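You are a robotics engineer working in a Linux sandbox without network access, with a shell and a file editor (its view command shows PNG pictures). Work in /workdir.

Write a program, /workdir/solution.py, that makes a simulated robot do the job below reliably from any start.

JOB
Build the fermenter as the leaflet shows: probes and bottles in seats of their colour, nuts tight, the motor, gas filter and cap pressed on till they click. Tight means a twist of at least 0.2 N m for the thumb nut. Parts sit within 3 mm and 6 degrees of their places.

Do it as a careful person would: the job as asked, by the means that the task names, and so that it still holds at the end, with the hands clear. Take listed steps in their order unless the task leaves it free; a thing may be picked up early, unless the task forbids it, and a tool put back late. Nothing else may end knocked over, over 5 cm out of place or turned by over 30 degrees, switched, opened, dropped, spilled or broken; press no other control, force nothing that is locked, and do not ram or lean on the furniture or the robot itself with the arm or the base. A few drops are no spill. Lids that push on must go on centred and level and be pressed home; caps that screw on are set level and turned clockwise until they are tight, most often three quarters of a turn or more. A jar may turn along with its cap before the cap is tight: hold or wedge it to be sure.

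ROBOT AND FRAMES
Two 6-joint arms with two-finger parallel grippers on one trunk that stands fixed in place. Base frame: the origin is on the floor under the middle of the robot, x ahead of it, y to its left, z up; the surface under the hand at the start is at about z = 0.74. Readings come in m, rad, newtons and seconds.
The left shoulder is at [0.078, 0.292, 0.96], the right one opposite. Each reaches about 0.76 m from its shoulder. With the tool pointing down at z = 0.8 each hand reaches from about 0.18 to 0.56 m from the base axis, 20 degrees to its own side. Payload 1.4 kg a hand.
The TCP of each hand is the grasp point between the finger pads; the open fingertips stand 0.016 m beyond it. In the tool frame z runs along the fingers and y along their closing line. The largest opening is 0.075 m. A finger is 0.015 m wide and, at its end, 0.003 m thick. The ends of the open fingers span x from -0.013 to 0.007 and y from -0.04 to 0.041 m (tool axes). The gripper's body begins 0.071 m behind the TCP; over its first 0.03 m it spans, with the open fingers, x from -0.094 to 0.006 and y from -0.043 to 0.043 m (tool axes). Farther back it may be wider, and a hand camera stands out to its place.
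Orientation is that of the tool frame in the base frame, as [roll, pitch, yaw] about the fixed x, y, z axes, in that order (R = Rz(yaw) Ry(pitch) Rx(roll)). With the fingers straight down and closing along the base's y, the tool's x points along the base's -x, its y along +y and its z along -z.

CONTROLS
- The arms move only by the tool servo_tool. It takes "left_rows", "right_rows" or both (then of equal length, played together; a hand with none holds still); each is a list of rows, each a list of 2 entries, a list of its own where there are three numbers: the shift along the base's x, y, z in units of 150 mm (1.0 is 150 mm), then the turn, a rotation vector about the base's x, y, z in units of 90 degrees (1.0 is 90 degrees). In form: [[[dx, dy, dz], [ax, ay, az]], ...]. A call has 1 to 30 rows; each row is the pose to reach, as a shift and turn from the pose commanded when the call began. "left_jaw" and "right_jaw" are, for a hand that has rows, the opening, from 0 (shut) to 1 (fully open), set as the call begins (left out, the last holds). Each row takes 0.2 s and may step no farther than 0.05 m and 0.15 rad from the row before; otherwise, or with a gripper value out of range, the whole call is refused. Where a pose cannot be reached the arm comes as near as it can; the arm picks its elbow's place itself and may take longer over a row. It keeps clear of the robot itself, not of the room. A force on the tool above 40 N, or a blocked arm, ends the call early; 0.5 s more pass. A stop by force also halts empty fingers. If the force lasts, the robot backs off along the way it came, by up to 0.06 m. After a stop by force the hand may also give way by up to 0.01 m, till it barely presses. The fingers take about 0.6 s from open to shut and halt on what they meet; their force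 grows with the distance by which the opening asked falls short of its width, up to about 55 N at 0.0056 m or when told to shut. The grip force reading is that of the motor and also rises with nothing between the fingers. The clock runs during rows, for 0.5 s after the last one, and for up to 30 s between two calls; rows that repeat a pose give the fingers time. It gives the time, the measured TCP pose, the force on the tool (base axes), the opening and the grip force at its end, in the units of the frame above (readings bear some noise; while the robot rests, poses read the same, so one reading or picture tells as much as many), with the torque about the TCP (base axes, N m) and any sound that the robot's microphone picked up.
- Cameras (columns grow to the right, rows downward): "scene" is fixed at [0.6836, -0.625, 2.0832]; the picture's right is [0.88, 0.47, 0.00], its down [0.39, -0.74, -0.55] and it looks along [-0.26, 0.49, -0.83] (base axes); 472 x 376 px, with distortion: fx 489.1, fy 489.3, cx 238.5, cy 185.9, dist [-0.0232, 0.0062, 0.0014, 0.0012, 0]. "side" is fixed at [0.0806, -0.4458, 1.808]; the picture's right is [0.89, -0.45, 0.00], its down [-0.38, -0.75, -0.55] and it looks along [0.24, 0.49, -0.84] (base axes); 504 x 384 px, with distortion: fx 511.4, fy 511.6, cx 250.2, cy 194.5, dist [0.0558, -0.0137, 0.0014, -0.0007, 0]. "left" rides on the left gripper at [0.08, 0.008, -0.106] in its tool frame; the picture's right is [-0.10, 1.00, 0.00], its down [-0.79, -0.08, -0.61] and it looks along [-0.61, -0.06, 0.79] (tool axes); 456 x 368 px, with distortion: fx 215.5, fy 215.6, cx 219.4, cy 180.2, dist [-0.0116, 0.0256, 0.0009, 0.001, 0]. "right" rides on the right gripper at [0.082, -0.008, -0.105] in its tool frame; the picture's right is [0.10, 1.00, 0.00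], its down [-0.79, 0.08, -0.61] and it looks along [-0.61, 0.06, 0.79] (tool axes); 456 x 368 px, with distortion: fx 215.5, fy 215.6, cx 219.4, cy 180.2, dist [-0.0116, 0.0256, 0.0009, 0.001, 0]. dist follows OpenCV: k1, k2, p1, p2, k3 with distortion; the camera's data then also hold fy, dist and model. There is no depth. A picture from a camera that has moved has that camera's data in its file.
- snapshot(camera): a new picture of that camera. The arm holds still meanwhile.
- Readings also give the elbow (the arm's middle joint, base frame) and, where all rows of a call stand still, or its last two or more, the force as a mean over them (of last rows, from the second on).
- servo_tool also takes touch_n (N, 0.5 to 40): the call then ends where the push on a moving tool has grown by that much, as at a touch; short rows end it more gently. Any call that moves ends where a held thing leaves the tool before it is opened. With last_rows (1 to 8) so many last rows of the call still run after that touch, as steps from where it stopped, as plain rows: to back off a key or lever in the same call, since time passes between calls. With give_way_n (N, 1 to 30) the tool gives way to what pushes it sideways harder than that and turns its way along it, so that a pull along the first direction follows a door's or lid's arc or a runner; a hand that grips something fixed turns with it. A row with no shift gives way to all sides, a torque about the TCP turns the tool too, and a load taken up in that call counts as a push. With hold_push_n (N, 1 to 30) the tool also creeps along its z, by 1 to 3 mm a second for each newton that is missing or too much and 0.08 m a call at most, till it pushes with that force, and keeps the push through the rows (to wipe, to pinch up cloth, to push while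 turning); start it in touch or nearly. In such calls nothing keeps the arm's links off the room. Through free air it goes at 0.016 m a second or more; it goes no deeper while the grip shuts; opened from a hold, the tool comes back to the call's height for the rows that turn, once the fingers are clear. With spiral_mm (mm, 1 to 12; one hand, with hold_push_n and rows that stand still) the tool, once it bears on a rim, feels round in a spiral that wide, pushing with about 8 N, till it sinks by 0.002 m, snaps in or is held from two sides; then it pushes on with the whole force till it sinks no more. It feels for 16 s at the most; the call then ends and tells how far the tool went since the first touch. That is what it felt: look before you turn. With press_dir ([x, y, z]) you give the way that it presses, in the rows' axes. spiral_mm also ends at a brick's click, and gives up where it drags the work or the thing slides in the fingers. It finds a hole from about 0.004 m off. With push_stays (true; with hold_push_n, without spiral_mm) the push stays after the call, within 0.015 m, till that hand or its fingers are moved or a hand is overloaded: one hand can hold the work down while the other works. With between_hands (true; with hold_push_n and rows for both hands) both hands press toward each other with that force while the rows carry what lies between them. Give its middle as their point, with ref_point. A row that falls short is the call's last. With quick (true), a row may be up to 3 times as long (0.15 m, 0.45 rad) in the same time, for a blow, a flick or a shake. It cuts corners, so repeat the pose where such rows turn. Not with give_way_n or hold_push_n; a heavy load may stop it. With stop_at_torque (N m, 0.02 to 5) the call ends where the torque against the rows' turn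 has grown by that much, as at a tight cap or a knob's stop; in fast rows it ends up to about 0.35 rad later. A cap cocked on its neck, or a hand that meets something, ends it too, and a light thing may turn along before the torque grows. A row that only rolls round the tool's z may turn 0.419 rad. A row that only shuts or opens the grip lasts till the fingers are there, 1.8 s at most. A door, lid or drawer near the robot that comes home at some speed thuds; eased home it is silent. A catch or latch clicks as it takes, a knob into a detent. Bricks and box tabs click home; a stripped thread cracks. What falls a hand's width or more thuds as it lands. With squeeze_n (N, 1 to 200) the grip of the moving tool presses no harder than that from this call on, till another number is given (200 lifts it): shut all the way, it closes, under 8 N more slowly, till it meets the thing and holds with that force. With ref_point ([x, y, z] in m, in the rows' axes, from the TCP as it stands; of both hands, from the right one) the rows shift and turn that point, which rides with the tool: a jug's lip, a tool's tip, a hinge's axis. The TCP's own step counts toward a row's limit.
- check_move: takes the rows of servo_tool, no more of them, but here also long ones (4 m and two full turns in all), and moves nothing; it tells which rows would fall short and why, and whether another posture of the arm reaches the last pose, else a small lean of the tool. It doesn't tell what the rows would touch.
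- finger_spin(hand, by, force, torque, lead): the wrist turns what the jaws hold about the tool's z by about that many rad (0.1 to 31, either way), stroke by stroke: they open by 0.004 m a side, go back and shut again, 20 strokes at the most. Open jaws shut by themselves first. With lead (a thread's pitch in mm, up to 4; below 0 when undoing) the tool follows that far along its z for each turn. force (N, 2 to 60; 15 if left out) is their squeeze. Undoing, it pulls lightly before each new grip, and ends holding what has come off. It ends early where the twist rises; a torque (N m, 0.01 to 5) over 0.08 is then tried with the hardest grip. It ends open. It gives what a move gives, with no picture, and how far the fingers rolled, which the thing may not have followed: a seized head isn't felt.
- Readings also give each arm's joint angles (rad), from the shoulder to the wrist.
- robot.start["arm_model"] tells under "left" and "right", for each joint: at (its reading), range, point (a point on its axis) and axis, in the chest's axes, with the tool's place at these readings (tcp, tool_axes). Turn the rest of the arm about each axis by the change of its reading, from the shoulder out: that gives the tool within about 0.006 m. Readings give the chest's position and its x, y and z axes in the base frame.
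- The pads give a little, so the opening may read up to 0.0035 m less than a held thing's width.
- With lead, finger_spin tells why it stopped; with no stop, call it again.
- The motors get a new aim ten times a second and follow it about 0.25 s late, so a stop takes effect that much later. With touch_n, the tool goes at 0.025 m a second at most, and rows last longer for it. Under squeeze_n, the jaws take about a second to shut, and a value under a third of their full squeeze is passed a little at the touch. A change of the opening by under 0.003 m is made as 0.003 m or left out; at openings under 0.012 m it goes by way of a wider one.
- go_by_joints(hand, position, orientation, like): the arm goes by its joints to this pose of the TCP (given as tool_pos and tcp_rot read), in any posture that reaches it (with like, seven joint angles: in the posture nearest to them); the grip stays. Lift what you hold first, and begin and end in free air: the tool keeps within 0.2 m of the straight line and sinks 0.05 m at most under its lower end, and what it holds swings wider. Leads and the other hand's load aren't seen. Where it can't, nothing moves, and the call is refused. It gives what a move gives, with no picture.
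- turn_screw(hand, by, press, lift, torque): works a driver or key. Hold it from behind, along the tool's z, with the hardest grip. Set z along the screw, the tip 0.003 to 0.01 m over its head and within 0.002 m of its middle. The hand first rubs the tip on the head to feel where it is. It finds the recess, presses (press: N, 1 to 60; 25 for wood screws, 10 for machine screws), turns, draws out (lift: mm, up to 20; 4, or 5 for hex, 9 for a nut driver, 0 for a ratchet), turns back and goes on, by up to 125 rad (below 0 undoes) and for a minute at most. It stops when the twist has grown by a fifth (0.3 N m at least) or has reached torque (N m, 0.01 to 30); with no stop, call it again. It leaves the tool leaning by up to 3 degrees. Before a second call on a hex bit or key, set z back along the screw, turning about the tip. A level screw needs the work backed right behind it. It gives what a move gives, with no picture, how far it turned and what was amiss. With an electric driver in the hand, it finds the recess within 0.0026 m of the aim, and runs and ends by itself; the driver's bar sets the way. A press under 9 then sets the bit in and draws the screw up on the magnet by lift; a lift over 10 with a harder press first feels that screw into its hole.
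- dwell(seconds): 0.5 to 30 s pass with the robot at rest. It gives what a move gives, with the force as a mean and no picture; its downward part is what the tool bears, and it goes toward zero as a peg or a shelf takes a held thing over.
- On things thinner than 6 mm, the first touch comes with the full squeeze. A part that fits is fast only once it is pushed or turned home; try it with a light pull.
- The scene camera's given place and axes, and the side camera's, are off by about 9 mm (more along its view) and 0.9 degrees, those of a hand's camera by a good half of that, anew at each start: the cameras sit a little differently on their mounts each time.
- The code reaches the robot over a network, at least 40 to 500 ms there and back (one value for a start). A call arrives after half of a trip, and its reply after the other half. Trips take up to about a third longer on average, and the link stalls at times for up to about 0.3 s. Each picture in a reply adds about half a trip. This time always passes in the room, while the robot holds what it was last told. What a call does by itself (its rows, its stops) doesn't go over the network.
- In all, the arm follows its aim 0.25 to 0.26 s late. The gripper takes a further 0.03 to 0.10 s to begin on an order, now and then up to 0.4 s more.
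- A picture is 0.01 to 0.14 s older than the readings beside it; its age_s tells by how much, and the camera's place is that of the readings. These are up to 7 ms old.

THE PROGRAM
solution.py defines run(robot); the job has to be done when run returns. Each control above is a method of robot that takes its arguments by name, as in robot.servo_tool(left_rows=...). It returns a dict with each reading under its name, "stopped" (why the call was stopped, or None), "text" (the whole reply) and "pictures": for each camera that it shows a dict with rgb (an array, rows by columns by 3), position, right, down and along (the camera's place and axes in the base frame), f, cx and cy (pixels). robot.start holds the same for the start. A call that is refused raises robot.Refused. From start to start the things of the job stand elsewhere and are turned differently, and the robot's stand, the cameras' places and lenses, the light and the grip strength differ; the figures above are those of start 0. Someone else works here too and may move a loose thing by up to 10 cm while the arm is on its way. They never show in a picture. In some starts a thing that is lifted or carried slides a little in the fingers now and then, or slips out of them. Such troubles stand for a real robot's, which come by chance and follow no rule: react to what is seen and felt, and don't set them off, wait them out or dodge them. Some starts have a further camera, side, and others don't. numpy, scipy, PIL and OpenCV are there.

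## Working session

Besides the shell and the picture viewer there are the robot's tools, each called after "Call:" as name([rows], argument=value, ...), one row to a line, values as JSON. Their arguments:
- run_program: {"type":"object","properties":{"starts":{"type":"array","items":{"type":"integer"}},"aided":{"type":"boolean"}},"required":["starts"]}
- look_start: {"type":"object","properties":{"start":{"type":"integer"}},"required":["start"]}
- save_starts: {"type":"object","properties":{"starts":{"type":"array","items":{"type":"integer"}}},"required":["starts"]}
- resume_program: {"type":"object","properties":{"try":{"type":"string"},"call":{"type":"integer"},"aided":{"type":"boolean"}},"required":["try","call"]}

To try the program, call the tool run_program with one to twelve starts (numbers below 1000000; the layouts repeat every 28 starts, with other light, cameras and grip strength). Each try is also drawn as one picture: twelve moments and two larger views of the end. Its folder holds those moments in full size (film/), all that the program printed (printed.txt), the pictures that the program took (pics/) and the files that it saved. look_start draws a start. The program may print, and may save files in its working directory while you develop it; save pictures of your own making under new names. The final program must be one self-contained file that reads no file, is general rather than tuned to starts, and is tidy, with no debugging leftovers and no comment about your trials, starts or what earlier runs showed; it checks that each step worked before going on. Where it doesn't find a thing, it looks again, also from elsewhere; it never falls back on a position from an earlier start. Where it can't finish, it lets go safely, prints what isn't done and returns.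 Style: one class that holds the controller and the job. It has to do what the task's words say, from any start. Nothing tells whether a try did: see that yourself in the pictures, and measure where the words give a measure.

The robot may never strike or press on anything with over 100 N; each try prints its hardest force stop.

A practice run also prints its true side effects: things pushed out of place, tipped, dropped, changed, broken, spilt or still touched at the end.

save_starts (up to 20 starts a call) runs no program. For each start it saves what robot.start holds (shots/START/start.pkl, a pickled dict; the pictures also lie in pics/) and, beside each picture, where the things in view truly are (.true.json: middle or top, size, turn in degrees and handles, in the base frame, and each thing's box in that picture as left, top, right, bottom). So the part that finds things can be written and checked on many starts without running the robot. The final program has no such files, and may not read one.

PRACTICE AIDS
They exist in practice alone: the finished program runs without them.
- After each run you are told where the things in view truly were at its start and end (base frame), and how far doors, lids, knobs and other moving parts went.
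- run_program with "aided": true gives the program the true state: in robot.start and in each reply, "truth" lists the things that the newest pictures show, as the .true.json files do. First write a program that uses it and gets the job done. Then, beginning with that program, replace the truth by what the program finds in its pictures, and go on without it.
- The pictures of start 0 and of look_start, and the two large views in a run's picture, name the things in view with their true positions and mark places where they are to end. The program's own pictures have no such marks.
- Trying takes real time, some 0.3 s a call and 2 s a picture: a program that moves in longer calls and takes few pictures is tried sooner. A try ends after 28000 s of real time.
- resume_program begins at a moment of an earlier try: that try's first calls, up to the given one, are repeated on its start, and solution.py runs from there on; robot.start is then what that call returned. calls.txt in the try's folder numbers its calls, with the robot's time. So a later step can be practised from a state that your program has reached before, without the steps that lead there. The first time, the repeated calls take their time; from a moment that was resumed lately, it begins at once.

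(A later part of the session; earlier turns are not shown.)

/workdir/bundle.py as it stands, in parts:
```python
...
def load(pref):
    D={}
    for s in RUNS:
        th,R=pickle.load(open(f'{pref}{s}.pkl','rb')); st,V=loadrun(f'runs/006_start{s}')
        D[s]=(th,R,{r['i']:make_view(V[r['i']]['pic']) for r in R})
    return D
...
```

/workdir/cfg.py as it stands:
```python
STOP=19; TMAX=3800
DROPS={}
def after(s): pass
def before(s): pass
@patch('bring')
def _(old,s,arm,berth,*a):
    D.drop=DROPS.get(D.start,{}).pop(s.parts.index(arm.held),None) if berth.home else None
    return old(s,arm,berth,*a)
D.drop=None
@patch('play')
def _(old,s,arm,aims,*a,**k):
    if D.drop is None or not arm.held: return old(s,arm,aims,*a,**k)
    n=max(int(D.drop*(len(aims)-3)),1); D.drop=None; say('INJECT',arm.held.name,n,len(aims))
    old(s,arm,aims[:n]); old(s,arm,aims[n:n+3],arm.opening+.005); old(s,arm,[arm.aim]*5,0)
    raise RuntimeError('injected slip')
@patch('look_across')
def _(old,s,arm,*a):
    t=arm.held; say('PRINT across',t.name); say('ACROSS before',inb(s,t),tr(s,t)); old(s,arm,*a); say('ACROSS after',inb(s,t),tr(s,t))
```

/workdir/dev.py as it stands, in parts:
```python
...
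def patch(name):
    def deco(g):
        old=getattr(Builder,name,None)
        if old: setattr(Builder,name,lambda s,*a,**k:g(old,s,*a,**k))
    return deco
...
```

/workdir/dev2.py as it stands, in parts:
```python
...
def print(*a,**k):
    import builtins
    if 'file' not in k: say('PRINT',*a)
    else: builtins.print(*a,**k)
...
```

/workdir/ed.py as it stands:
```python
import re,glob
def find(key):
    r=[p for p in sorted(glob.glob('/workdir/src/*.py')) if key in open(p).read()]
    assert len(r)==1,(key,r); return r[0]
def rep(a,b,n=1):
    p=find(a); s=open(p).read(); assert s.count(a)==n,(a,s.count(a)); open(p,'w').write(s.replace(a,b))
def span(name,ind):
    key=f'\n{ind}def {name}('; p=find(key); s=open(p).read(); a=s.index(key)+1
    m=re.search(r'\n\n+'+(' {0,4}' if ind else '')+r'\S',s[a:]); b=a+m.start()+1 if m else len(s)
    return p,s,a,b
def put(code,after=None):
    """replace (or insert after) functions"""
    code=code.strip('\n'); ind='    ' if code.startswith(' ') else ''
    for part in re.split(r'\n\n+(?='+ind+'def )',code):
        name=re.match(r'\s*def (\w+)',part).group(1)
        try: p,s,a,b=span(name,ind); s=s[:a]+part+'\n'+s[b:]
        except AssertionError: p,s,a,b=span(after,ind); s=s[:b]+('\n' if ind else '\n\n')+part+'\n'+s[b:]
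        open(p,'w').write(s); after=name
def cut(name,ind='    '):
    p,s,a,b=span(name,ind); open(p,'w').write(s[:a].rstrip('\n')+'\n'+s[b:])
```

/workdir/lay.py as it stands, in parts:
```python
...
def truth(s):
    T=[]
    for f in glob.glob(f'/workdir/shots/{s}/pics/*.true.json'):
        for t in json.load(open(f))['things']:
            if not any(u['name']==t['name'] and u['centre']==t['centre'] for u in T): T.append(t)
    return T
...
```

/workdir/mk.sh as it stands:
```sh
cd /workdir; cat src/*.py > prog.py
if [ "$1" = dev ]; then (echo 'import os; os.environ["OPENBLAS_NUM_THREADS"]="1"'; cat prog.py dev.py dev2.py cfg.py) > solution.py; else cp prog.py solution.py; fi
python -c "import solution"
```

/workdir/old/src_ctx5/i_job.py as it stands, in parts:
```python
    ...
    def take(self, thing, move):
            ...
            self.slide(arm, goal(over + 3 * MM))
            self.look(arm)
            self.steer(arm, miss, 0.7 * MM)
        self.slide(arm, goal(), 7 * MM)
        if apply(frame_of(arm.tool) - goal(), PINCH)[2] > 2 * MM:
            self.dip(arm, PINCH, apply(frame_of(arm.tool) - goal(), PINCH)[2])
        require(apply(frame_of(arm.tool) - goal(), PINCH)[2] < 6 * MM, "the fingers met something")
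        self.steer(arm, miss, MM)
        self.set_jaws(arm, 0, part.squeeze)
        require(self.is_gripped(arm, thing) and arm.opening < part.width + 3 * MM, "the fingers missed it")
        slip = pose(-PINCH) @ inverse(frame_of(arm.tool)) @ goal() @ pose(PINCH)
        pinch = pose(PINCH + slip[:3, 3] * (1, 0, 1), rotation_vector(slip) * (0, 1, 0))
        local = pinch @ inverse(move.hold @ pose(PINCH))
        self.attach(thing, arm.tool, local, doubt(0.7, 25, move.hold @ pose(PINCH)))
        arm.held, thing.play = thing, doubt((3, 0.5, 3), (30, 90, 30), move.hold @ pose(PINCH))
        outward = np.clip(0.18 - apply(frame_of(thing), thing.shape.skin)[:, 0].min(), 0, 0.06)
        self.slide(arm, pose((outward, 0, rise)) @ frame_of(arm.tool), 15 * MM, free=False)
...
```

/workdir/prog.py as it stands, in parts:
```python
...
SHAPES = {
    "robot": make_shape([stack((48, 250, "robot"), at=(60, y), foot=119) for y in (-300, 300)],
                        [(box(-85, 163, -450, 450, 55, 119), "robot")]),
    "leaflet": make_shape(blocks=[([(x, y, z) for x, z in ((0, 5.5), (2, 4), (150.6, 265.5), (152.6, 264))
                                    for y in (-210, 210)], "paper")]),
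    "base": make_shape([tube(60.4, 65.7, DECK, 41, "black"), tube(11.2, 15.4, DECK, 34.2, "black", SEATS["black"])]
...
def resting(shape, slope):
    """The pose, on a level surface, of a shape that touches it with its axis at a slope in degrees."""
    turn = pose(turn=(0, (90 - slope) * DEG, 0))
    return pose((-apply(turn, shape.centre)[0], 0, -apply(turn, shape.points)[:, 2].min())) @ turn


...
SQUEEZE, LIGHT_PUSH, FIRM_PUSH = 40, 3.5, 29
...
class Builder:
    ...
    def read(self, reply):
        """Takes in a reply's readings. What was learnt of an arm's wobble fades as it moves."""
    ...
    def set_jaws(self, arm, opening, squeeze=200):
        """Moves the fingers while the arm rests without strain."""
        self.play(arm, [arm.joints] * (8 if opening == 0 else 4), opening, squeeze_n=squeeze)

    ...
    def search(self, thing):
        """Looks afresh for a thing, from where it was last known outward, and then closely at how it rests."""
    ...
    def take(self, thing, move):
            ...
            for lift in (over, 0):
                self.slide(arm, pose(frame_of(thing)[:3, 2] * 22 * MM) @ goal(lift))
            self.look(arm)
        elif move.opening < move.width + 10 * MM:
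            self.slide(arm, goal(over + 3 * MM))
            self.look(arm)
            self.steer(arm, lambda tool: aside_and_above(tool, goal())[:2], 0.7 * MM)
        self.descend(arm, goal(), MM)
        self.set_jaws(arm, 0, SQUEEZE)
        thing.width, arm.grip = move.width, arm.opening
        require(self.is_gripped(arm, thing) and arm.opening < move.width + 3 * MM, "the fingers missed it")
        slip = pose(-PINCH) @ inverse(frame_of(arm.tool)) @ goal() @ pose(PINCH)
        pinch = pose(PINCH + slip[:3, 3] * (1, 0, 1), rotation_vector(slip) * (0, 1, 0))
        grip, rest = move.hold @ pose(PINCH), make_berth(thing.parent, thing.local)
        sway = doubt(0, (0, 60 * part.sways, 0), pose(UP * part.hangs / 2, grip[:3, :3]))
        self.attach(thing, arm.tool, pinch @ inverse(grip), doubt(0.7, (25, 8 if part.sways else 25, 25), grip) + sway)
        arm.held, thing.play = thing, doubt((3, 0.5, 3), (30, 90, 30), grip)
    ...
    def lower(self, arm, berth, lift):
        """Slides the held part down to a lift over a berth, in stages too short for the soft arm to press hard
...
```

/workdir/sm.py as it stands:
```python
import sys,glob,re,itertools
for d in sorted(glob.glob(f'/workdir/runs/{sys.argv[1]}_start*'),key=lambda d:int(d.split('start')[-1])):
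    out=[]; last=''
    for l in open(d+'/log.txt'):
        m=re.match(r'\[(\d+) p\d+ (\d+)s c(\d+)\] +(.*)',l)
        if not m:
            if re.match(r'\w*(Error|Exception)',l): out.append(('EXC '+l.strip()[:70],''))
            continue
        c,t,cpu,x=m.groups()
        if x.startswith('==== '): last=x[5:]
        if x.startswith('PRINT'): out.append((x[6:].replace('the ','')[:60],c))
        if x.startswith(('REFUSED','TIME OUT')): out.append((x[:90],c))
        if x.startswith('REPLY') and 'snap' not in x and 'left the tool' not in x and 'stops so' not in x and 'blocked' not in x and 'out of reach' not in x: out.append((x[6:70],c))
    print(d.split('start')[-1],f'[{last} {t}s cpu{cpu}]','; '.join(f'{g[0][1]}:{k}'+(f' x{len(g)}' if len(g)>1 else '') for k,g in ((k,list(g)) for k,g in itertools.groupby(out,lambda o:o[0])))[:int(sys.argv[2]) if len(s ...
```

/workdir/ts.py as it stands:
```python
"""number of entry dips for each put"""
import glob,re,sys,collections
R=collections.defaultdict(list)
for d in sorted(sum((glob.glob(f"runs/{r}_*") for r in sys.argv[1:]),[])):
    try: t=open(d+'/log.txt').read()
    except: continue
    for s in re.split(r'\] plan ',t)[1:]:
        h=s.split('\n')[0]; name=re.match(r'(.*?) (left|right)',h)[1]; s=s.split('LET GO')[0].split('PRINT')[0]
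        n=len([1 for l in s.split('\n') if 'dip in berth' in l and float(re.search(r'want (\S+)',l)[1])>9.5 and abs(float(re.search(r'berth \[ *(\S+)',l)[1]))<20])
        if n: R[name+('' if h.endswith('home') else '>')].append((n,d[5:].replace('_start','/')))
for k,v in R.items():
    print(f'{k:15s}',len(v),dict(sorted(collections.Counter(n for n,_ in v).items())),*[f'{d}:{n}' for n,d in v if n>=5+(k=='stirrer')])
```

```bash
cd /workdir && cat > falls.py <<'EOF'
"""where dropped nuts ended, against where the hand was"""
import glob,re,pickle,numpy as np,sys
from lay import truth
np.set_printoptions(precision=0,suppress=True)
name=sys.argv[1]
for d in sorted(glob.glob('runs/0[1-9]*_start*')):
    try: L=open(d+'/log.txt').read().split('\n')
    except FileNotFoundError: continue
    ev=[i for i,l in enumerate(L) if f'PRINT {name}' in l and ('left the tool' in l or 'injected' in l)]
    if not ev: continue
    calls={}
    try:
        f=open(d+'/calls.pkl','rb')
        while True: c=pickle.load(f); calls[c[0]]=c
    except Exception: pass
    st=int(re.search(r'start(\d+)',d)[1]); B=np.array([t for t in truth(st%28) if 'yellow' in t['name']][0]['centre'])+(-.1,.248,-.09)
    for i in ev:
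        n=int(re.match(r'\[(\d+)',L[i])[1]); inj='injected' in L[i]
        if n not in calls: print(d,'no calls'); continue
        k,o=calls[n][2:]; h='left' if 'left_rows' in k else 'right'; p=np.array(o[h+'_tool_pos'])
        fl=next((l for l in L[i:] if 'FOUND '+name in l or 'gave up' in l.lower()),'')
        m=re.search(r'TRUE \[([^]]*)\].*tilt (\d+)',fl)
        if m: q=np.array(m[1].split(),float)/1e3+B; r=f'moved {np.linalg.norm((q-p)[:2])*1e3:4.0f} z {(q[2]-.74)*1e3:.0f} tilt {m[2]}'
        else: r='LOST' if 'gave' in fl.lower() else fl[-60:]
        print(d[5:].replace('_start','/'),n,'inj' if inj else 'NAT',h[0],(p-(0,0,.74))*1e3,r)
EOF
python falls.py nut; python see.py 041/1059 .914 .288 .754 .07 400 999 16
```

```text
019/9 204 NAT r [ 230. -289.   52.] LOST
022/17 186 NAT r [ 492. -215.  213.] moved  129 z 9 tilt 180
022/21 257 NAT r [ 420. -456.  192.] moved  160 z 9 tilt 180
024/57 360 inj r [456. -92. 210.] moved   45 z 16 tilt 54
024/59 237 inj r [ 311. -378.  176.] moved    3 z 9 tilt 0
024/60 256 NAT r [ 280. -388.  172.] moved   82 z 9 tilt 180
024/62 393 inj r [305. -26. 182.] LOST
024/78 251 NAT l [ 232. -200.  234.] moved   54 z 9 tilt 180
026/101 283 NAT l [ 268. -115.   59.] moved   39 z 9 tilt 180
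026/104 217 inj r [510.  27. 205.] moved   38 z 9 tilt 180
026/109 224 NAT r [ 372. -282.  179.] LOST
026/109 390 inj r [261.  -0. 207.] LOST
026/84 194 inj l [413.  53. 226.] moved  134 z 13 tilt 180
026/89 211 inj r [ 344. -247.  233.] moved   19 z 9 tilt 0
026/94 294 inj r [ 362. -240.  235.] moved   50 z 9 tilt 0
026/98 188 inj l [349. -75. 207.] moved   37 z 9 tilt 0
028/136 277 NAT r [ 426. -297.  199.] moved  216 z 12 tilt 54
030/148 53 NAT l [203. 112. 202.] LOST
039/1025 276 NAT l [ 284. -270.  196.] moved   70 z 9 tilt 180
039/1025 458 NAT l [ 266. -112.   58.] moved    7 z 9 tilt 0
65
```

View /workdir/runs/041_start1059/film.png

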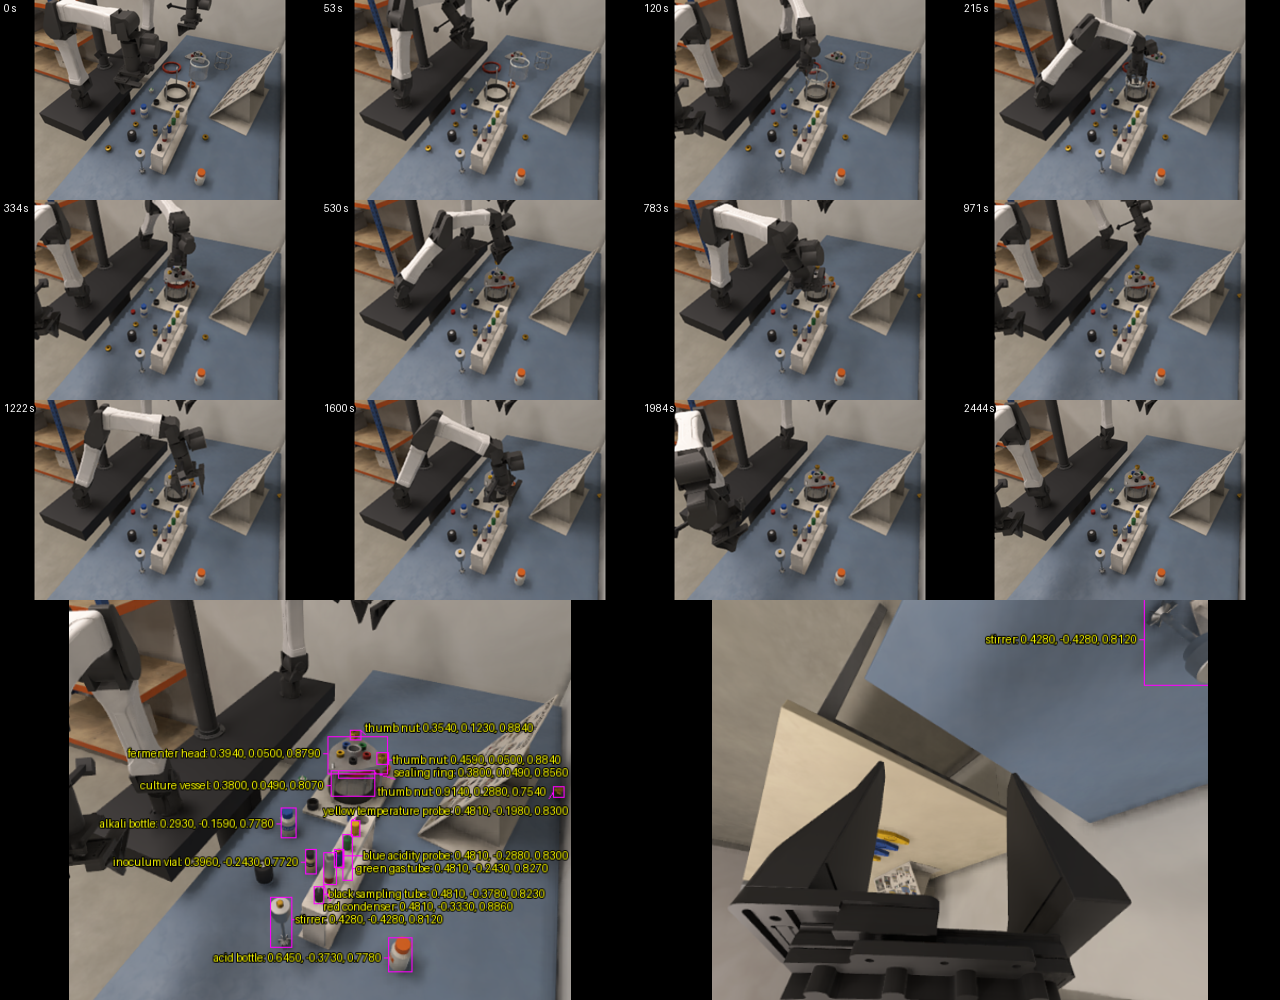

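```bash
cd /workdir && python - <<'EOF'
import pickle,numpy as np
for d,n in (('022_start17',186),('022_start21',257),('024_start60',256),('028_start136',277),('039_start1025',276),('039_start1025',458),('026_start101',283)):
    calls={}
    f=open(f'runs/{d}/calls.pkl','rb')
    try:
        while True: c=pickle.load(f); calls[c[0]]=c
    except EOFError: pass
    k=calls[n][2]; h='left' if 'left_rows' in k else 'right'
    ns=sorted(calls); i=ns.index(n)
    print(d,[(m,calls[m][3][h+'_opening'],calls[m][3][h+'_finger_force'],calls[m][3].get('heard')) for m in ns[i-1:i+1]],np.round(calls[n][3][h+'_tcp_rot'],2))
EOF
for p in vessel cage head ring acid alkali stirrer condenser vial black; do python falls.py $p | grep NAT | sed "s/^/$p /"; done; sed -n '/^def grips/,/^def waists/p' src/e_parts.py; sed -n '/^def step/,/^def probe_step/p' src/e_parts.py; grep -n '"nut"' src/e_parts.py | cut -c1-200
```

```text
022_start17 [(184, 0.0271, 33.1, None), (186, 0.0, 42.1, 'thud')] [-3.1   0.66 -2.9 ]
022_start21 [(255, 0.0265, 36.3, None), (257, 0.0, 14.8, None)] [-3.08  0.48 -2.86]
024_start60 [(254, 0.0264, 36.4, None), (256, 0.0, 19.5, None)] [ 3.11  0.5  -2.08]
028_start136 [(275, 0.0266, 34.2, None), (277, 0.0, 45.2, 'thud')] [ 3.14  0.54 -2.89]
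039_start1025 [(274, 0.0269, 36.2, None), (276, 0.0, 0.0, None)] [-3.13  0.74  1.87]
039_start1025 [(457, 0.0269, 33.4, None), (458, 0.0097, 0.1, None)] [-3.14  0.11  2.13]
026_start101 [(282, 0.0266, 36.5, None), (283, 0.0074, 0.1, None)] [-3.14  0.13  2.14]
vessel 019/12 54 NAT l [456. 528. 157.] LOST
vessel 022/2 68 NAT l [391.  24. 148.] moved   47 z 67 tilt 0
vessel 022/9 50 NAT l [499. 273. 146.] moved   46 z 52 tilt 0
vessel 030/164 60 NAT l [501. 219. 148.] moved   41 z 52 tilt 0
vessel 039/1025 77 NAT l [558. 260. 221.] moved   29 z 60 tilt 9
cage 019/16 86 NAT l [494. 584. 141.] LOST
cage 022/21 84 NAT l [549. 472. 280.] moved  116 z 44 tilt 180
cage 022/7 377 NAT l [417. 152. 222.] moved  105 z 53 tilt 13
cage 024/67 90 NAT l [489. 476. 293.] moved  185 z 44 tilt 0
cage 028/137 83 NAT l [565. 426. 119.] moved   35 z 44 tilt 0
cage 035/1014 69 NAT l [407. 494. 244.] moved   98 z 44 tilt 0
head 022/18 140 NAT l [269. 636.  62.] moved   11 z 15 tilt 0
head 024/60 128 NAT l [404. 344. 225.] moved   50 z 15 tilt 0
ring 019/4 91 NAT l [320. 397.  48.] LOST
ring 039/1025 178 NAT l [378. 385. 176.] moved   21 z 8 tilt 0
ring 039/1025 197 NAT l [395. 317.  52.] moved   52 z 8 tilt 0
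acid 019/3 780 NAT l [441.  -4. 354.] LOST
acid 024/71 907 NAT l [ 346. -183.  347.] moved   31 z 18 tilt 90
acid 026/101 1000 NAT l [282.  37. 110.] moved   12 z 38 tilt 0
acid 026/101 1020 NAT l [292.  37. 110.] moved    5 z 38 tilt 0
alkali 019/11 879 NAT r [ 484. -110.  118.] LOST
alkali 024/62 899 NAT r [ 370. -457.  256.] moved   98 z 18 tilt 90
alkali 024/62 923 NAT r [ 439. -558.  158.] moved   34 z 38 tilt 0
alkali 039/1023 751 NAT r [ 481. -509.  110.] moved    6 z 38 tilt 0
stirrer 028/124 412 NAT l [540. 246. 165.] moved    1 z 72 tilt 0
stirrer 028/125 412 NAT r [ 622. -276.  328.] moved   14 z 72 tilt 0
condenser 028/136 783 NAT r [ 536. -332.  239.] moved    6 z 146 tilt 0
vial 026/104 909 NAT r [ 293. -198.   48.] moved   25 z 11 tilt 90
def grips(part, upright, waist=None):
    """The poses of the tool in a part's frame in which it can be held, and the drawback of each."""
    (least, most), upright = part.tilts if upright else (-60, 60), upright or part.wall > 0
    tilts = range(least, most + 1, 5) if upright else range(-180, 180, 6)
    sides = (-part.wall, part.wall) if part.wall else (0,)
    headings = range(0, 360, 18) if part.keyed else (0,)
    pinch, width = waist or (part.pinch if upright else part.pinch - 3 * MM, part.width)
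    choices = list(itertools.product(tilts, (0,) if upright else (0, 4, 8), sides, headings))
    tools = np.array([pose((0, side, pinch)) @ pointing(heading * DEG, tilt * DEG) @ pose(-PINCH - UP * shy * MM)
                      for tilt, shy, side, heading in choices])
    drawbacks = np.array([min(((tilt - 8) / 18) ** 2, 5) + shy / 3 for tilt, shy, _, _ in choices])
    if waist:
        drawbacks += abs(pinch - 0.6 * SHAPES[part.name].height) / (10 * MM) + 40 * MM / width
    x, y, z = np.moveaxis(scatter(inverse(tools), SHAPES[part.name].points) / MM, -1, 0)
    fouled = (x < 7) & (x > finger_back(z) - 1) & (z < np.where(abs(y) > width / MM / 2 + 2.5, 17, -48))
    usable = upright | ~fouled.any(1)
    return tools[usable], drawbacks[usable]


def waists(shape):
def step(name, parent, seat, gates, pinch, width, wall=0, tilts=(-20, 50), weight=0.2, lies=(), hangs=0,
         foot=0, spare=18, release=7, clear=0, drop=0, aim=0.3, keyed=False, reversible=False, sways=False,
         rolls=False, loose=False, clicks=False):
    """One step of the leaflet.

    seat: where the part's foot ends, in the frame of its parent.
    gates: the narrow places on the way there, as (height on the part, height on the parent).
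    pinch, width, wall: the height, thickness and distance from the axis of what the fingers take.
    tilts: how far the hand may lean against the axis of the standing part.
    lies: the slopes of its axis at which it can rest, other than upright.
    hangs, foot: the height of the collar by which it hangs in the rack, and of a foot that can catch there.
    spare, release: how much wider than the part the fingers open to take it and to let it go.
    clear: a height on the parent that the part has to pass over.
    drop: how far it slides by itself at the end, where the fingers can't follow.
    aim: how exactly it has to meet a gate.
    keyed, reversible: whether it fits one way round only, and whether it is the same upside down.
    sways, rolls: whether it is apt to sway about its foot as the fingers close, and to roll between them.
    loose, clicks: whether it has to be centred in a wide seat, and whether it has to click.
    """
    return Record(name=name, parent=parent, seat=np.array(seat) * MM, gates=np.array(gates) * MM, pinch=pinch * MM,
                  width=width * MM, wall=wall * MM, tilts=tilts, weight=weight, hangs=hangs * MM, foot=foot * MM,
                  spare=spare * MM, release=release * MM, clear=clear * MM, drop=drop * MM, aim=aim * MM,
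                  keyed=keyed, reversible=reversible, sways=sways, rolls=rolls, loose=loose, clicks=clicks,
                  lies=[resting(SHAPES[name], slope) for slope in lies])


def probe_step(name, paint, collar, pinch, slope, width=17.6, **others):
136:    "nut": make_shape([(0, 0, [(r, z, "gold") for r, z in ((4.7, 0), (8.5, 0), (8.5, 8.5), (13.2, 8.5), (13.2, 19),
205:    *[step("nut", "base", (*post, 141.4), [(0, POST_TOP)], 18, 27, lies=[35, 0, -90]) for post in POSTS],
226:                "cap", "nut"]
```

```bash
cd /workdir && python - <<'EOF'
from ed import *
rep("rolls=False, loose=False, clicks=False):","rolls=False, loose=False, clicks=False, squeeze=40):")
rep("""    loose, clicks: whether it has to be centred in a wide seat, and whether it has to click.
""","""    loose, clicks: whether it has to be centred in a wide seat, and whether it has to click.
    squeeze: how hard the fingers hold it while it is carried.
""")
rep("lies=[resting(SHAPES[name], slope) for slope in lies])","squeeze=squeeze, lies=[resting(SHAPES[name], slope) for slope in lies])")
rep("18, 27, lies=[35, 0, -90])","18, 27, lies=[35, 0, -90], squeeze=10)")
rep("self.set_jaws(arm, 0, SQUEEZE)","self.set_jaws(arm, 0, part.squeeze)")
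EOF
sed -i 's/^STOP=19/STOP=7/' cfg.py; cat >> cfg.py <<'EOF'
@patch('tighten')
def _(old,s,*a): pass
EOF
./mk.sh dev
```

```text
(no output)
```

Call:
run_program(starts=[1054,1059,1041,1048,1025,136,109,78,60,21], aided=true)

```text
start 1054: the program ran to its end; ended at 883 s after 361 calls; force stops 0; side effects: none; picture: runs/042_start1054/film.png
truly, at the start (base frame, m): culture vessel middle [0.433, 0.468, 0.792], turned 164.0 degrees; baffle cage middle [0.45, 0.639, 0.784], turned -174.0 degrees; sealing ring middle [0.23, 0.431, 0.748], turned -85.0 degrees; fermenter head middle [0.238, 0.628, 0.755], turned -171.0 degrees; stirrer middle [0.488, 0.113, 0.812], turned 130.0 degrees; blue acidity probe middle [0.431, -0.138, 0.83], turned -90.0 degrees; yellow temperature probe middle [0.431, -0.048, 0.83], turned -90.0 degrees; black sampling tube middle [0.431, -0.228, 0.823], turned -90.0 degrees; green gas tube middle [0.431, -0.093, 0.827], turned -90.0 degrees; red condenser middle [0.431, -0.183, 0.886], turned -90.0 degrees; acid bottle middle [0.287, -0.062, 0.778], turned 45.0 degrees; alkali bottle middle [0.489, -0.027, 0.778], turned 31.0 degrees; inoculum vial middle [0.195, 0.072, 0.772], turned -17.0 degrees; thumb nut middle [0.195, 0.209, 0.749], turned 75.0 degrees; thumb nut middle [0.352, -0.07, 0.749], turned -110.0 degrees; thumb nut middle [0.179, -0.087, 0.749], turned 59.0 degrees
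truly, at the end (base frame, m): culture vessel middle [0.33, 0.199, 0.807], turned 74.0 degrees; baffle cage middle [0.331, 0.199, 0.804], turned 34.0 degrees; sealing ring middle [0.33, 0.199, 0.856], turned -115.0 degrees; fermenter head middle [0.344, 0.199, 0.879], turned -90.0 degrees; stirrer middle [0.488, 0.113, 0.812], turned 130.0 degrees; blue acidity probe middle [0.431, -0.138, 0.83], turned -90.0 degrees; yellow temperature probe middle [0.431, -0.048, 0.83], turned -90.0 degrees; black sampling tube middle [0.431, -0.228, 0.823], turned -90.0 degrees; green gas tube middle [0.431, -0.093, 0.827], turned -90.0 degrees; red condenser middle [0.431, -0.183, 0.886], turned -90.0 degrees; acid bottle middle [0.287, -0.062, 0.778], turned 46.0 degrees; alkali bottle middle [0.489, -0.027, 0.778], turned 31.0 degrees; inoculum vial middle [0.195, 0.072, 0.772], turned -17.0 degrees; thumb nut middle [0.304, 0.127, 0.884], turned -76.0 degrees; thumb nut middle [0.409, 0.2, 0.884], turned 81.0 degrees; thumb nut middle [0.304, 0.273, 0.885], turned -66.0 degrees

start 1059: the program ran to its end; ended at 906 s after 365 calls; force stops 0; side effects: none; picture: runs/042_start1059/film.png
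truly, at the start (base frame, m): culture vessel middle [0.436, 0.296, 0.792], turned -70.0 degrees; baffle cage middle [0.55, 0.476, 0.784], turned -173.0 degrees; sealing ring middle [0.251, 0.303, 0.748], turned -90.0 degrees; fermenter head middle [0.353, 0.509, 0.755], turned 116.0 degrees; stirrer middle [0.428, -0.428, 0.812], turned 150.0 degrees; blue acidity probe middle [0.481, -0.288, 0.83], turned -90.0 degrees; yellow temperature probe middle [0.481, -0.198, 0.83], turned -90.0 degrees; black sampling tube middle [0.481, -0.378, 0.823], turned -90.0 degrees; green gas tube middle [0.481, -0.243, 0.827], turned -90.0 degrees; red condenser middle [0.481, -0.333, 0.886], turned -90.0 degrees; acid bottle middle [0.645, -0.373, 0.778], turned -93.0 degrees; alkali bottle middle [0.293, -0.159, 0.778], turned 38.0 degrees; inoculum vial middle [0.396, -0.243, 0.772], turned 9.0 degrees; thumb nut middle [0.248, -0.402, 0.749], turned 7.0 degrees; thumb nut middle [0.288, -0.235, 0.749], turned 101.0 degrees; thumb nut middle [0.612, -0.169, 0.749], turned -23.0 degrees
truly, at the end (base frame, m): culture vessel middle [0.381, 0.049, 0.807], turned -159.0 degrees; baffle cage middle [0.381, 0.05, 0.804], turned 111.0 degrees; sealing ring middle [0.381, 0.049, 0.856], turned -120.0 degrees; fermenter head middle [0.395, 0.05, 0.879], turned -89.0 degrees; stirrer middle [0.428, -0.428, 0.812], turned 150.0 degrees; blue acidity probe middle [0.481, -0.288, 0.83], turned -90.0 degrees; yellow temperature probe middle [0.481, -0.198, 0.83], turned -90.0 degrees; black sampling tube middle [0.481, -0.378, 0.823], turned -90.0 degrees; green gas tube middle [0.481, -0.243, 0.827], turned -90.0 degrees; red condenser middle [0.481, -0.333, 0.886], turned -90.0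 degrees; acid bottle middle [0.645, -0.373, 0.778], turned -93.0 degrees; alkali bottle middle [0.293, -0.159, 0.778], turned 38.0 degrees; inoculum vial middle [0.396, -0.243, 0.772], turned 9.0 degrees; thumb nut middle [0.459, 0.05, 0.884], turned -80.0 degrees; thumb nut middle [0.354, 0.123, 0.884], turned -21.0 degrees; thumb nut middle [0.354, -0.023, 0.884], turned 90.0 degrees

start 1041: the program ran to its end; ended at 822 s after 355 calls; force stops 0; side effects: none; picture: runs/042_start1041/film.png
truly, at the start (base frame, m): culture vessel middle [0.454, 0.294, 0.792], turned -85.0 degrees; baffle cage middle [0.612, 0.344, 0.784], turned 141.0 degrees; sealing ring middle [0.259, 0.324, 0.748], turned -94.0 degrees; fermenter head middle [0.278, 0.523, 0.755], turned -127.0 degrees; stirrer middle [0.512, -0.381, 0.812], turned -19.0 degrees; blue acidity probe middle [0.431, -0.288, 0.83], turned -90.0 degrees; yellow temperature probe middle [0.431, -0.198, 0.83], turned -90.0 degrees; black sampling tube middle [0.431, -0.378, 0.823], turned -90.0 degrees; green gas tube middle [0.431, -0.243, 0.827], turned -90.0 degrees; red condenser middle [0.431, -0.333, 0.886], turned -90.0 degrees; acid bottle middle [0.258, -0.13, 0.778], turned 4.0 degrees; alkali bottle middle [0.572, -0.317, 0.778], turned 139.0 degrees; inoculum vial middle [0.367, -0.386, 0.772], turned 7.0 degrees; thumb nut middle [0.508, -0.26, 0.749], turned -148.0 degrees; thumb nut middle [0.352, -0.186, 0.749], turned 4.0 degrees; thumb nut middle [0.33, -0.26, 0.749], turned 178.0 degrees
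truly, at the end (base frame, m): culture vessel middle [0.332, 0.049, 0.807], turned -159.0 degrees; baffle cage middle [0.332, 0.049, 0.804], turned 19.0 degrees; sealing ring middle [0.332, 0.048, 0.856], turned -110.0 degrees; fermenter head middle [0.344, 0.05, 0.879], turned -90.0 degrees; stirrer middle [0.512, -0.381, 0.812], turned -19.0 degrees; blue acidity probe middle [0.431, -0.288, 0.83], turned -90.0 degrees; yellow temperature probe middle [0.431, -0.198, 0.83], turned -90.0 degrees; black sampling tube middle [0.431, -0.378, 0.823], turned -90.0 degrees; green gas tube middle [0.431, -0.243, 0.827], turned -90.0 degrees; red condenser middle [0.431, -0.333, 0.886], turned -90.0 degrees; acid bottle middle [0.258, -0.13, 0.778], turned 4.0 degrees; alkali bottle middle [0.572, -0.317, 0.778], turned 139.0 degrees; inoculum vial middle [0.367, -0.386, 0.772], turned 7.0 degrees; thumb nut middle [0.304, -0.023, 0.884], turned 155.0 degrees; thumb nut middle [0.409, 0.05, 0.884], turned -170.0 degrees; thumb nut middle [0.304, 0.123, 0.884], turned 4.0 degrees

start 1048: the program ran to its end; ended at 979 s after 394 calls; force stops 0; side effects: none; picture: runs/042_start1048/film.png
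truly, at the start (base frame, m): culture vessel middle [0.486, 0.484, 0.792], turned -109.0 degrees; baffle cage middle [0.473, 0.671, 0.784], turned 97.0 degrees; sealing ring middle [0.291, 0.438, 0.748], turned -96.0 degrees; fermenter head middle [0.292, 0.608, 0.755], turned 176.0 degrees; stirrer middle [0.541, 0.245, 0.812], turned 30.0 degrees; blue acidity probe middle [0.481, -0.138, 0.83], turned -90.0 degrees; yellow temperature probe middle [0.481, -0.048, 0.83], turned -90.0 degrees; black sampling tube middle [0.481, -0.228, 0.823], turned -90.0 degrees; green gas tube middle [0.481, -0.093, 0.827], turned -90.0 degrees; red condenser middle [0.481, -0.183, 0.886], turned -90.0 degrees; acid bottle middle [0.229, -0.159, 0.778], turned -5.0 degrees; alkali bottle middle [0.246, 0.057, 0.778], turned 1.0 degrees; inoculum vial middle [0.46, -0.302, 0.772], turned -96.0 degrees; thumb nut middle [0.313, 0.019, 0.749], turned -28.0 degrees; thumb nut middle [0.286, -0.133, 0.749], turned -77.0 degrees; thumb nut middle [0.294, -0.258, 0.749], turned -12.0 degrees
truly, at the end (base frame, m): culture vessel middle [0.381, 0.2, 0.807], turned -169.0 degrees; baffle cage middle [0.382, 0.199, 0.804], turned 31.0 degrees; sealing ring middle [0.382, 0.2, 0.856], turned -93.0 degrees; fermenter head middle [0.394, 0.2, 0.879], turned -90.0 degrees; stirrer middle [0.541, 0.245, 0.812], turned 30.0 degrees; blue acidity probe middle [0.481, -0.138, 0.83], turned -90.0 degrees; yellow temperature probe middle [0.481, -0.048, 0.83], turned -90.0 degrees; black sampling tube middle [0.481, -0.228, 0.823], turned -90.0 degrees; green gas tube middle [0.481, -0.093, 0.827], turned -90.0 degrees; red condenser middle [0.481, -0.183, 0.886], turned -90.0 degrees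; acid bottle middle [0.229, -0.159, 0.778], turned -5.0 degrees; alkali bottle middle [0.246, 0.057, 0.778], turned 1.0 degrees; inoculum vial middle [0.46, -0.302, 0.772], turned -96.0 degrees; thumb nut middle [0.459, 0.2, 0.883], turned 37.0 degrees; thumb nut middle [0.354, 0.273, 0.885], turned 113.0 degrees; thumb nut middle [0.354, 0.127, 0.884], turned 92.0 degrees

start 1025: the program ran to its end; ended at 961 s after 372 calls; force stops 0; side effects: none; picture: runs/042_start1025/film.png
truly, at the start (base frame, m): culture vessel middle [0.557, 0.312, 0.792], turned 176.0 degrees; baffle cage middle [0.673, 0.505, 0.784], turned -37.0 degrees; sealing ring middle [0.391, 0.329, 0.748], turned -167.0 degrees; fermenter head middle [0.393, 0.535, 0.755], turned 157.0 degrees; stirrer middle [0.661, -0.255, 0.812], turned 122.0 degrees; blue acidity probe middle [0.531, -0.238, 0.83], turned -90.0 degrees; yellow temperature probe middle [0.531, -0.148, 0.83], turned -90.0 degrees; black sampling tube middle [0.531, -0.328, 0.823], turned -90.0 degrees; green gas tube middle [0.531, -0.193, 0.827], turned -90.0 degrees; red condenser middle [0.531, -0.283, 0.886], turned -90.0 degrees; acid bottle middle [0.286, 0.039, 0.778], turned -160.0 degrees; alkali bottle middle [0.265, -0.364, 0.778], turned -83.0 degrees; inoculum vial middle [0.367, -0.084, 0.772], turned 3.0 degrees; thumb nut middle [0.437, -0.282, 0.749], turned 125.0 degrees; thumb nut middle [0.288, -0.272, 0.749], turned 110.0 degrees; thumb nut middle [0.27, -0.11, 0.749], turned -159.0 degrees
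truly, at the end (base frame, m): culture vessel middle [0.431, 0.101, 0.807], turned 101.0 degrees; baffle cage middle [0.43, 0.101, 0.804], turned -68.0 degrees; sealing ring middle [0.431, 0.1, 0.856], turned 133.0 degrees; fermenter head middle [0.445, 0.1, 0.879], turned -91.0 degrees; stirrer middle [0.661, -0.255, 0.812], turned 122.0 degrees; blue acidity probe middle [0.531, -0.238, 0.83], turned -90.0 degrees; yellow temperature probe middle [0.531, -0.148, 0.83], turned -90.0 degrees; black sampling tube middle [0.531, -0.328, 0.823], turned -90.0 degrees; green gas tube middle [0.531, -0.193, 0.827], turned -90.0 degrees; red condenser middle [0.531, -0.283, 0.886], turned -90.0 degrees; acid bottle middle [0.286, 0.039, 0.778], turned -160.0 degrees; alkali bottle middle [0.265, -0.364, 0.778], turned -83.0 degrees; inoculum vial middle [0.367, -0.084, 0.772], turned 3.0 degrees; thumb nut middle [0.404, 0.173, 0.884], turned -68.0 degrees; thumb nut middle [0.509, 0.1, 0.884], turned -80.0 degrees; thumb nut middle [0.404, 0.027, 0.884], turned -120.0 degrees

start 136: the program ran to its end; ended at 1013 s after 441 calls; force stops 0; side effects: none; picture: runs/042_start136/film.png
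truly, at the start (base frame, m): culture vessel middle [0.508, 0.273, 0.792], turned -107.0 degrees; baffle cage middle [0.645, 0.468, 0.784], turned -102.0 degrees; sealing ring middle [0.345, 0.277, 0.748], turned -82.0 degrees; fermenter head middle [0.357, 0.456, 0.755], turned 178.0 degrees; stirrer middle [0.272, -0.142, 0.812], turned 66.0 degrees; blue acidity probe middle [0.531, -0.288, 0.83], turned -90.0 degrees; yellow temperature probe middle [0.531, -0.198, 0.83], turned -90.0 degrees; black sampling tube middle [0.531, -0.378, 0.823], turned -90.0 degrees; green gas tube middle [0.531, -0.243, 0.827], turned -90.0 degrees; red condenser middle [0.531, -0.333, 0.886], turned -90.0 degrees; acid bottle middle [0.274, -0.275, 0.778], turned 54.0 degrees; alkali bottle middle [0.683, -0.333, 0.778], turned 109.0 degrees; inoculum vial middle [0.587, -0.054, 0.772], turned 107.0 degrees; thumb nut middle [0.648, -0.262, 0.749], turned 141.0 degrees; thumb nut middle [0.395, -0.358, 0.749], turned 40.0 degrees; thumb nut middle [0.427, -0.294, 0.749], turned -144.0 degrees
truly, at the end (base frame, m): culture vessel middle [0.43, 0.05, 0.807], turned -167.0 degrees; baffle cage middle [0.431, 0.05, 0.804], turned -180.0 degrees; sealing ring middle [0.43, 0.049, 0.856], turned -112.0 degrees; fermenter head middle [0.444, 0.049, 0.879], turned -90.0 degrees; stirrer middle [0.272, -0.142, 0.812], turned 66.0 degrees; blue acidity probe middle [0.531, -0.288, 0.83], turned -90.0 degrees; yellow temperature probe middle [0.531, -0.198, 0.83], turned -90.0 degrees; black sampling tube middle [0.531, -0.378, 0.823], turned -90.0 degrees; green gas tube middle [0.531, -0.243, 0.827], turned -90.0 degrees; red condenser middle [0.531, -0.333, 0.886], turned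 -90.0 degrees; acid bottle middle [0.274, -0.275, 0.778], turned 54.0 degrees; alkali bottle middle [0.683, -0.333, 0.778], turned 109.0 degrees; inoculum vial middle [0.587, -0.054, 0.772], turned 107.0 degrees; thumb nut middle [0.714, -0.243, 0.754], turned -141.0 degrees; thumb nut middle [0.509, 0.05, 0.884], turned -43.0 degrees; thumb nut middle [0.404, 0.123, 0.884], turned 144.0 degrees

start 109: the program ran to its end; ended at 775 s after 349 calls; force stops 0; side effects: none; picture: runs/042_start109/film.png
truly, at the start (base frame, m): culture vessel middle [0.482, 0.287, 0.792], turned -21.0 degrees; baffle cage middle [0.534, 0.495, 0.784], turned 90.0 degrees; sealing ring middle [0.268, 0.277, 0.748], turned -89.0 degrees; fermenter head middle [0.293, 0.442, 0.755], turned -176.0 degrees; stirrer middle [0.405, -0.22, 0.812], turned -100.0 degrees; blue acidity probe middle [0.481, -0.288, 0.83], turned -90.0 degrees; yellow temperature probe middle [0.481, -0.198, 0.83], turned -90.0 degrees; black sampling tube middle [0.481, -0.378, 0.823], turned -90.0 degrees; green gas tube middle [0.481, -0.243, 0.827], turned -90.0 degrees; red condenser middle [0.481, -0.333, 0.886], turned -90.0 degrees; acid bottle middle [0.582, -0.31, 0.778], turned -30.0 degrees; alkali bottle middle [0.574, -0.417, 0.778], turned -11.0 degrees; inoculum vial middle [0.304, -0.314, 0.772], turned 94.0 degrees; thumb nut middle [0.252, 0.018, 0.749], turned 0.0 degrees; thumb nut middle [0.381, -0.279, 0.749], turned -4.0 degrees; thumb nut middle [0.327, -0.254, 0.749], turned 120.0 degrees
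truly, at the end (base frame, m): culture vessel middle [0.382, 0.049, 0.807], turned -69.0 degrees; baffle cage middle [0.382, 0.049, 0.804], turned -2.0 degrees; sealing ring middle [0.382, 0.048, 0.856], turned -104.0 degrees; fermenter head middle [0.395, 0.05, 0.879], turned -90.0 degrees; stirrer middle [0.405, -0.22, 0.812], turned -100.0 degrees; blue acidity probe middle [0.481, -0.288, 0.83], turned -90.0 degrees; yellow temperature probe middle [0.481, -0.198, 0.83], turned -90.0 degrees; black sampling tube middle [0.481, -0.378, 0.823], turned -90.0 degrees; green gas tube middle [0.481, -0.243, 0.827], turned -90.0 degrees; red condenser middle [0.481, -0.333, 0.886], turned -90.0 degrees; acid bottle middle [0.582, -0.31, 0.778], turned -30.0 degrees; alkali bottle middle [0.574, -0.417, 0.778], turned -11.0 degrees; inoculum vial middle [0.304, -0.314, 0.772], turned 94.0 degrees; thumb nut middle [0.459, 0.05, 0.884], turned -119.0 degrees; thumb nut middle [0.354, -0.023, 0.884], turned -91.0 degrees; thumb nut middle [0.354, 0.123, 0.884], turned -175.0 degrees

start 78: the program ran to its end; ended at 807 s after 325 calls; force stops 0; side effects: none; picture: runs/042_start78/film.png
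truly, at the start (base frame, m): culture vessel middle [0.498, 0.355, 0.792], turned -9.0 degrees; baffle cage middle [0.6, 0.521, 0.784], turned 111.0 degrees; sealing ring middle [0.268, 0.336, 0.748], turned -106.0 degrees; fermenter head middle [0.307, 0.52, 0.755], turned -173.0 degrees; stirrer middle [0.659, -0.312, 0.812], turned -58.0 degrees; blue acidity probe middle [0.481, -0.238, 0.83], turned -90.0 degrees; yellow temperature probe middle [0.481, -0.148, 0.83], turned -90.0 degrees; black sampling tube middle [0.481, -0.328, 0.823], turned -90.0 degrees; green gas tube middle [0.481, -0.193, 0.827], turned -90.0 degrees; red condenser middle [0.481, -0.283, 0.886], turned -90.0 degrees; acid bottle middle [0.227, -0.124, 0.778], turned -108.0 degrees; alkali bottle middle [0.591, -0.172, 0.778], turned -75.0 degrees; inoculum vial middle [0.231, -0.246, 0.772], turned -60.0 degrees; thumb nut middle [0.242, -0.196, 0.749], turned 110.0 degrees; thumb nut middle [0.252, 0.046, 0.749], turned -94.0 degrees; thumb nut middle [0.282, -0.097, 0.749], turned -82.0 degrees
truly, at the end (base frame, m): culture vessel middle [0.382, 0.099, 0.807], turned -85.0 degrees; baffle cage middle [0.382, 0.1, 0.804], turned 48.0 degrees; sealing ring middle [0.382, 0.099, 0.856], turned -90.0 degrees; fermenter head middle [0.394, 0.1, 0.879], turned -90.0 degrees; stirrer middle [0.659, -0.312, 0.812], turned -58.0 degrees; blue acidity probe middle [0.481, -0.238, 0.83], turned -90.0 degrees; yellow temperature probe middle [0.481, -0.148, 0.83], turned -90.0 degrees; black sampling tube middle [0.481, -0.328, 0.823], turned -90.0 degrees; green gas tube middle [0.481, -0.193, 0.827], turned -90.0 degrees; red condenser middle [0.481, -0.283, 0.886], turned -90.0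 degrees; acid bottle middle [0.227, -0.124, 0.778], turned -108.0 degrees; alkali bottle middle [0.591, -0.172, 0.778], turned -75.0 degrees; inoculum vial middle [0.231, -0.246, 0.772], turned -60.0 degrees; thumb nut middle [0.354, 0.027, 0.884], turned -144.0 degrees; thumb nut middle [0.354, 0.173, 0.884], turned 62.0 degrees; thumb nut middle [0.459, 0.1, 0.885], turned -69.0 degrees

start 60: the program ran to its end; ended at 815 s after 367 calls; force stops 0; side effects: none; picture: runs/042_start60/film.png
truly, at the start (base frame, m): culture vessel middle [0.489, 0.331, 0.792], turned -120.0 degrees; baffle cage middle [0.493, 0.497, 0.784], turned 39.0 degrees; sealing ring middle [0.296, 0.349, 0.748], turned -86.0 degrees; fermenter head middle [0.301, 0.543, 0.755], turned 71.0 degrees; stirrer middle [0.529, -0.026, 0.812], turned -62.0 degrees; blue acidity probe middle [0.481, -0.238, 0.83], turned -90.0 degrees; yellow temperature probe middle [0.481, -0.148, 0.83], turned -90.0 degrees; black sampling tube middle [0.481, -0.328, 0.823], turned -90.0 degrees; green gas tube middle [0.481, -0.193, 0.827], turned -90.0 degrees; red condenser middle [0.481, -0.283, 0.886], turned -90.0 degrees; acid bottle middle [0.378, -0.365, 0.778], turned -60.0 degrees; alkali bottle middle [0.57, -0.167, 0.778], turned 56.0 degrees; inoculum vial middle [0.227, -0.32, 0.772], turned -15.0 degrees; thumb nut middle [0.361, -0.168, 0.749], turned -84.0 degrees; thumb nut middle [0.314, -0.308, 0.749], turned 108.0 degrees; thumb nut middle [0.207, 0.039, 0.749], turned 129.0 degrees
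truly, at the end (base frame, m): culture vessel middle [0.38, 0.1, 0.807], turned 164.0 degrees; baffle cage middle [0.381, 0.099, 0.804], turned -18.0 degrees; sealing ring middle [0.382, 0.099, 0.856], turned -86.0 degrees; fermenter head middle [0.394, 0.1, 0.879], turned -90.0 degrees; stirrer middle [0.529, -0.026, 0.812], turned -62.0 degrees; blue acidity probe middle [0.481, -0.238, 0.83], turned -90.0 degrees; yellow temperature probe middle [0.481, -0.148, 0.83], turned -90.0 degrees; black sampling tube middle [0.481, -0.328, 0.823], turned -90.0 degrees; green gas tube middle [0.481, -0.193, 0.827], turned -90.0 degrees; red condenser middle [0.481, -0.283, 0.886], turned -90.0 degrees; acid bottle middle [0.378, -0.365, 0.778], turned -60.0 degrees; alkali bottle middle [0.57, -0.167, 0.778], turned 56.0 degrees; inoculum vial middle [0.227, -0.32, 0.772], turned -15.0 degrees; thumb nut middle [0.354, 0.173, 0.884], turned -126.0 degrees; thumb nut middle [0.459, 0.1, 0.885], turned 88.0 degrees; thumb nut middle [0.354, 0.027, 0.885], turned -141.0 degrees

start 21: the program ran to its end; ended at 880 s after 380 calls; force stops 0; side effects: none; picture: runs/042_start21/film.png
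truly, at the start (base frame, m): culture vessel middle [0.56, 0.271, 0.792], turned -170.0 degrees; baffle cage middle [0.601, 0.467, 0.784], turned 52.0 degrees; sealing ring middle [0.353, 0.274, 0.748], turned -88.0 degrees; fermenter head middle [0.329, 0.455, 0.755], turned 173.0 degrees; stirrer middle [0.659, -0.251, 0.812], turned 122.0 degrees; blue acidity probe middle [0.531, -0.288, 0.83], turned -90.0 degrees; yellow temperature probe middle [0.531, -0.198, 0.83], turned -90.0 degrees; black sampling tube middle [0.531, -0.378, 0.823], turned -90.0 degrees; green gas tube middle [0.531, -0.243, 0.827], turned -90.0 degrees; red condenser middle [0.531, -0.333, 0.886], turned -90.0 degrees; acid bottle middle [0.416, -0.282, 0.778], turned 63.0 degrees; alkali bottle middle [0.323, -0.346, 0.778], turned 172.0 degrees; inoculum vial middle [0.384, -0.13, 0.772], turned 37.0 degrees; thumb nut middle [0.441, -0.167, 0.749], turned -58.0 degrees; thumb nut middle [0.418, -0.449, 0.749], turned -6.0 degrees; thumb nut middle [0.353, -0.477, 0.749], turned 69.0 degrees
truly, at the end (base frame, m): culture vessel middle [0.432, 0.05, 0.807], turned 129.0 degrees; baffle cage middle [0.431, 0.051, 0.804], turned -57.0 degrees; sealing ring middle [0.431, 0.05, 0.856], turned -134.0 degrees; fermenter head middle [0.444, 0.049, 0.879], turned -90.0 degrees; stirrer middle [0.659, -0.251, 0.812], turned 122.0 degrees; blue acidity probe middle [0.531, -0.288, 0.83], turned -90.0 degrees; yellow temperature probe middle [0.531, -0.198, 0.83], turned -90.0 degrees; black sampling tube middle [0.531, -0.378, 0.823], turned -90.0 degrees; green gas tube middle [0.531, -0.243, 0.827], turned -90.0 degrees; red condenser middle [0.531, -0.333, 0.886], turned -90.0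 degrees; acid bottle middle [0.416, -0.282, 0.778], turned 63.0 degrees; alkali bottle middle [0.323, -0.346, 0.778], turned 172.0 degrees; inoculum vial middle [0.384, -0.13, 0.772], turned 37.0 degrees; thumb nut middle [0.404, -0.023, 0.884], turned -54.0 degrees; thumb nut middle [0.404, 0.123, 0.884], turned 176.0 degrees; thumb nut middle [0.509, 0.05, 0.885], turned 149.0 degrees
```

```bash
cd /workdir; python sm.py 042 300; python falls.py nut | grep ^042; python ts.py 042 | grep nut; python ts.py 039 | grep nut
```

```text
21 [STEP 7 stirrer 880s cpu119] 159:head: stopped in row 5 (left hand): held thing left tool; co
60 [STEP 7 stirrer 815s cpu124] 149:head: fingers missed it
78 [STEP 7 stirrer 807s cpu87] 
109 [STEP 7 stirrer 775s cpu77] 
136 [STEP 7 stirrer 1013s cpu188] 178:across ring; 381:nut: hand met something; 399:nut: stopped in row 6 (right hand): held thing left tool; co; 414:nut: no arm can bring it to its place x6; 438:GAVE UP nut
1025 [STEP 7 stirrer 960s cpu147] 253:nut: it is not where it was
1041 [STEP 7 stirrer 822s cpu99] 
1048 [STEP 7 stirrer 979s cpu149] 55:vessel: it is not where it was; 109:cage: it rolls between fingers
1054 [STEP 7 stirrer 882s cpu129] 155:head: it is not where it was
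1059 [STEP 7 stirrer 906s cpu87] 
042/136 399 NAT r [ 653. -262.   58.] moved   64 z 14 tilt 90
nut             28 {1: 20, 2: 6, 3: 2}
nut             35 {1: 19, 2: 15, 3: 1}
```

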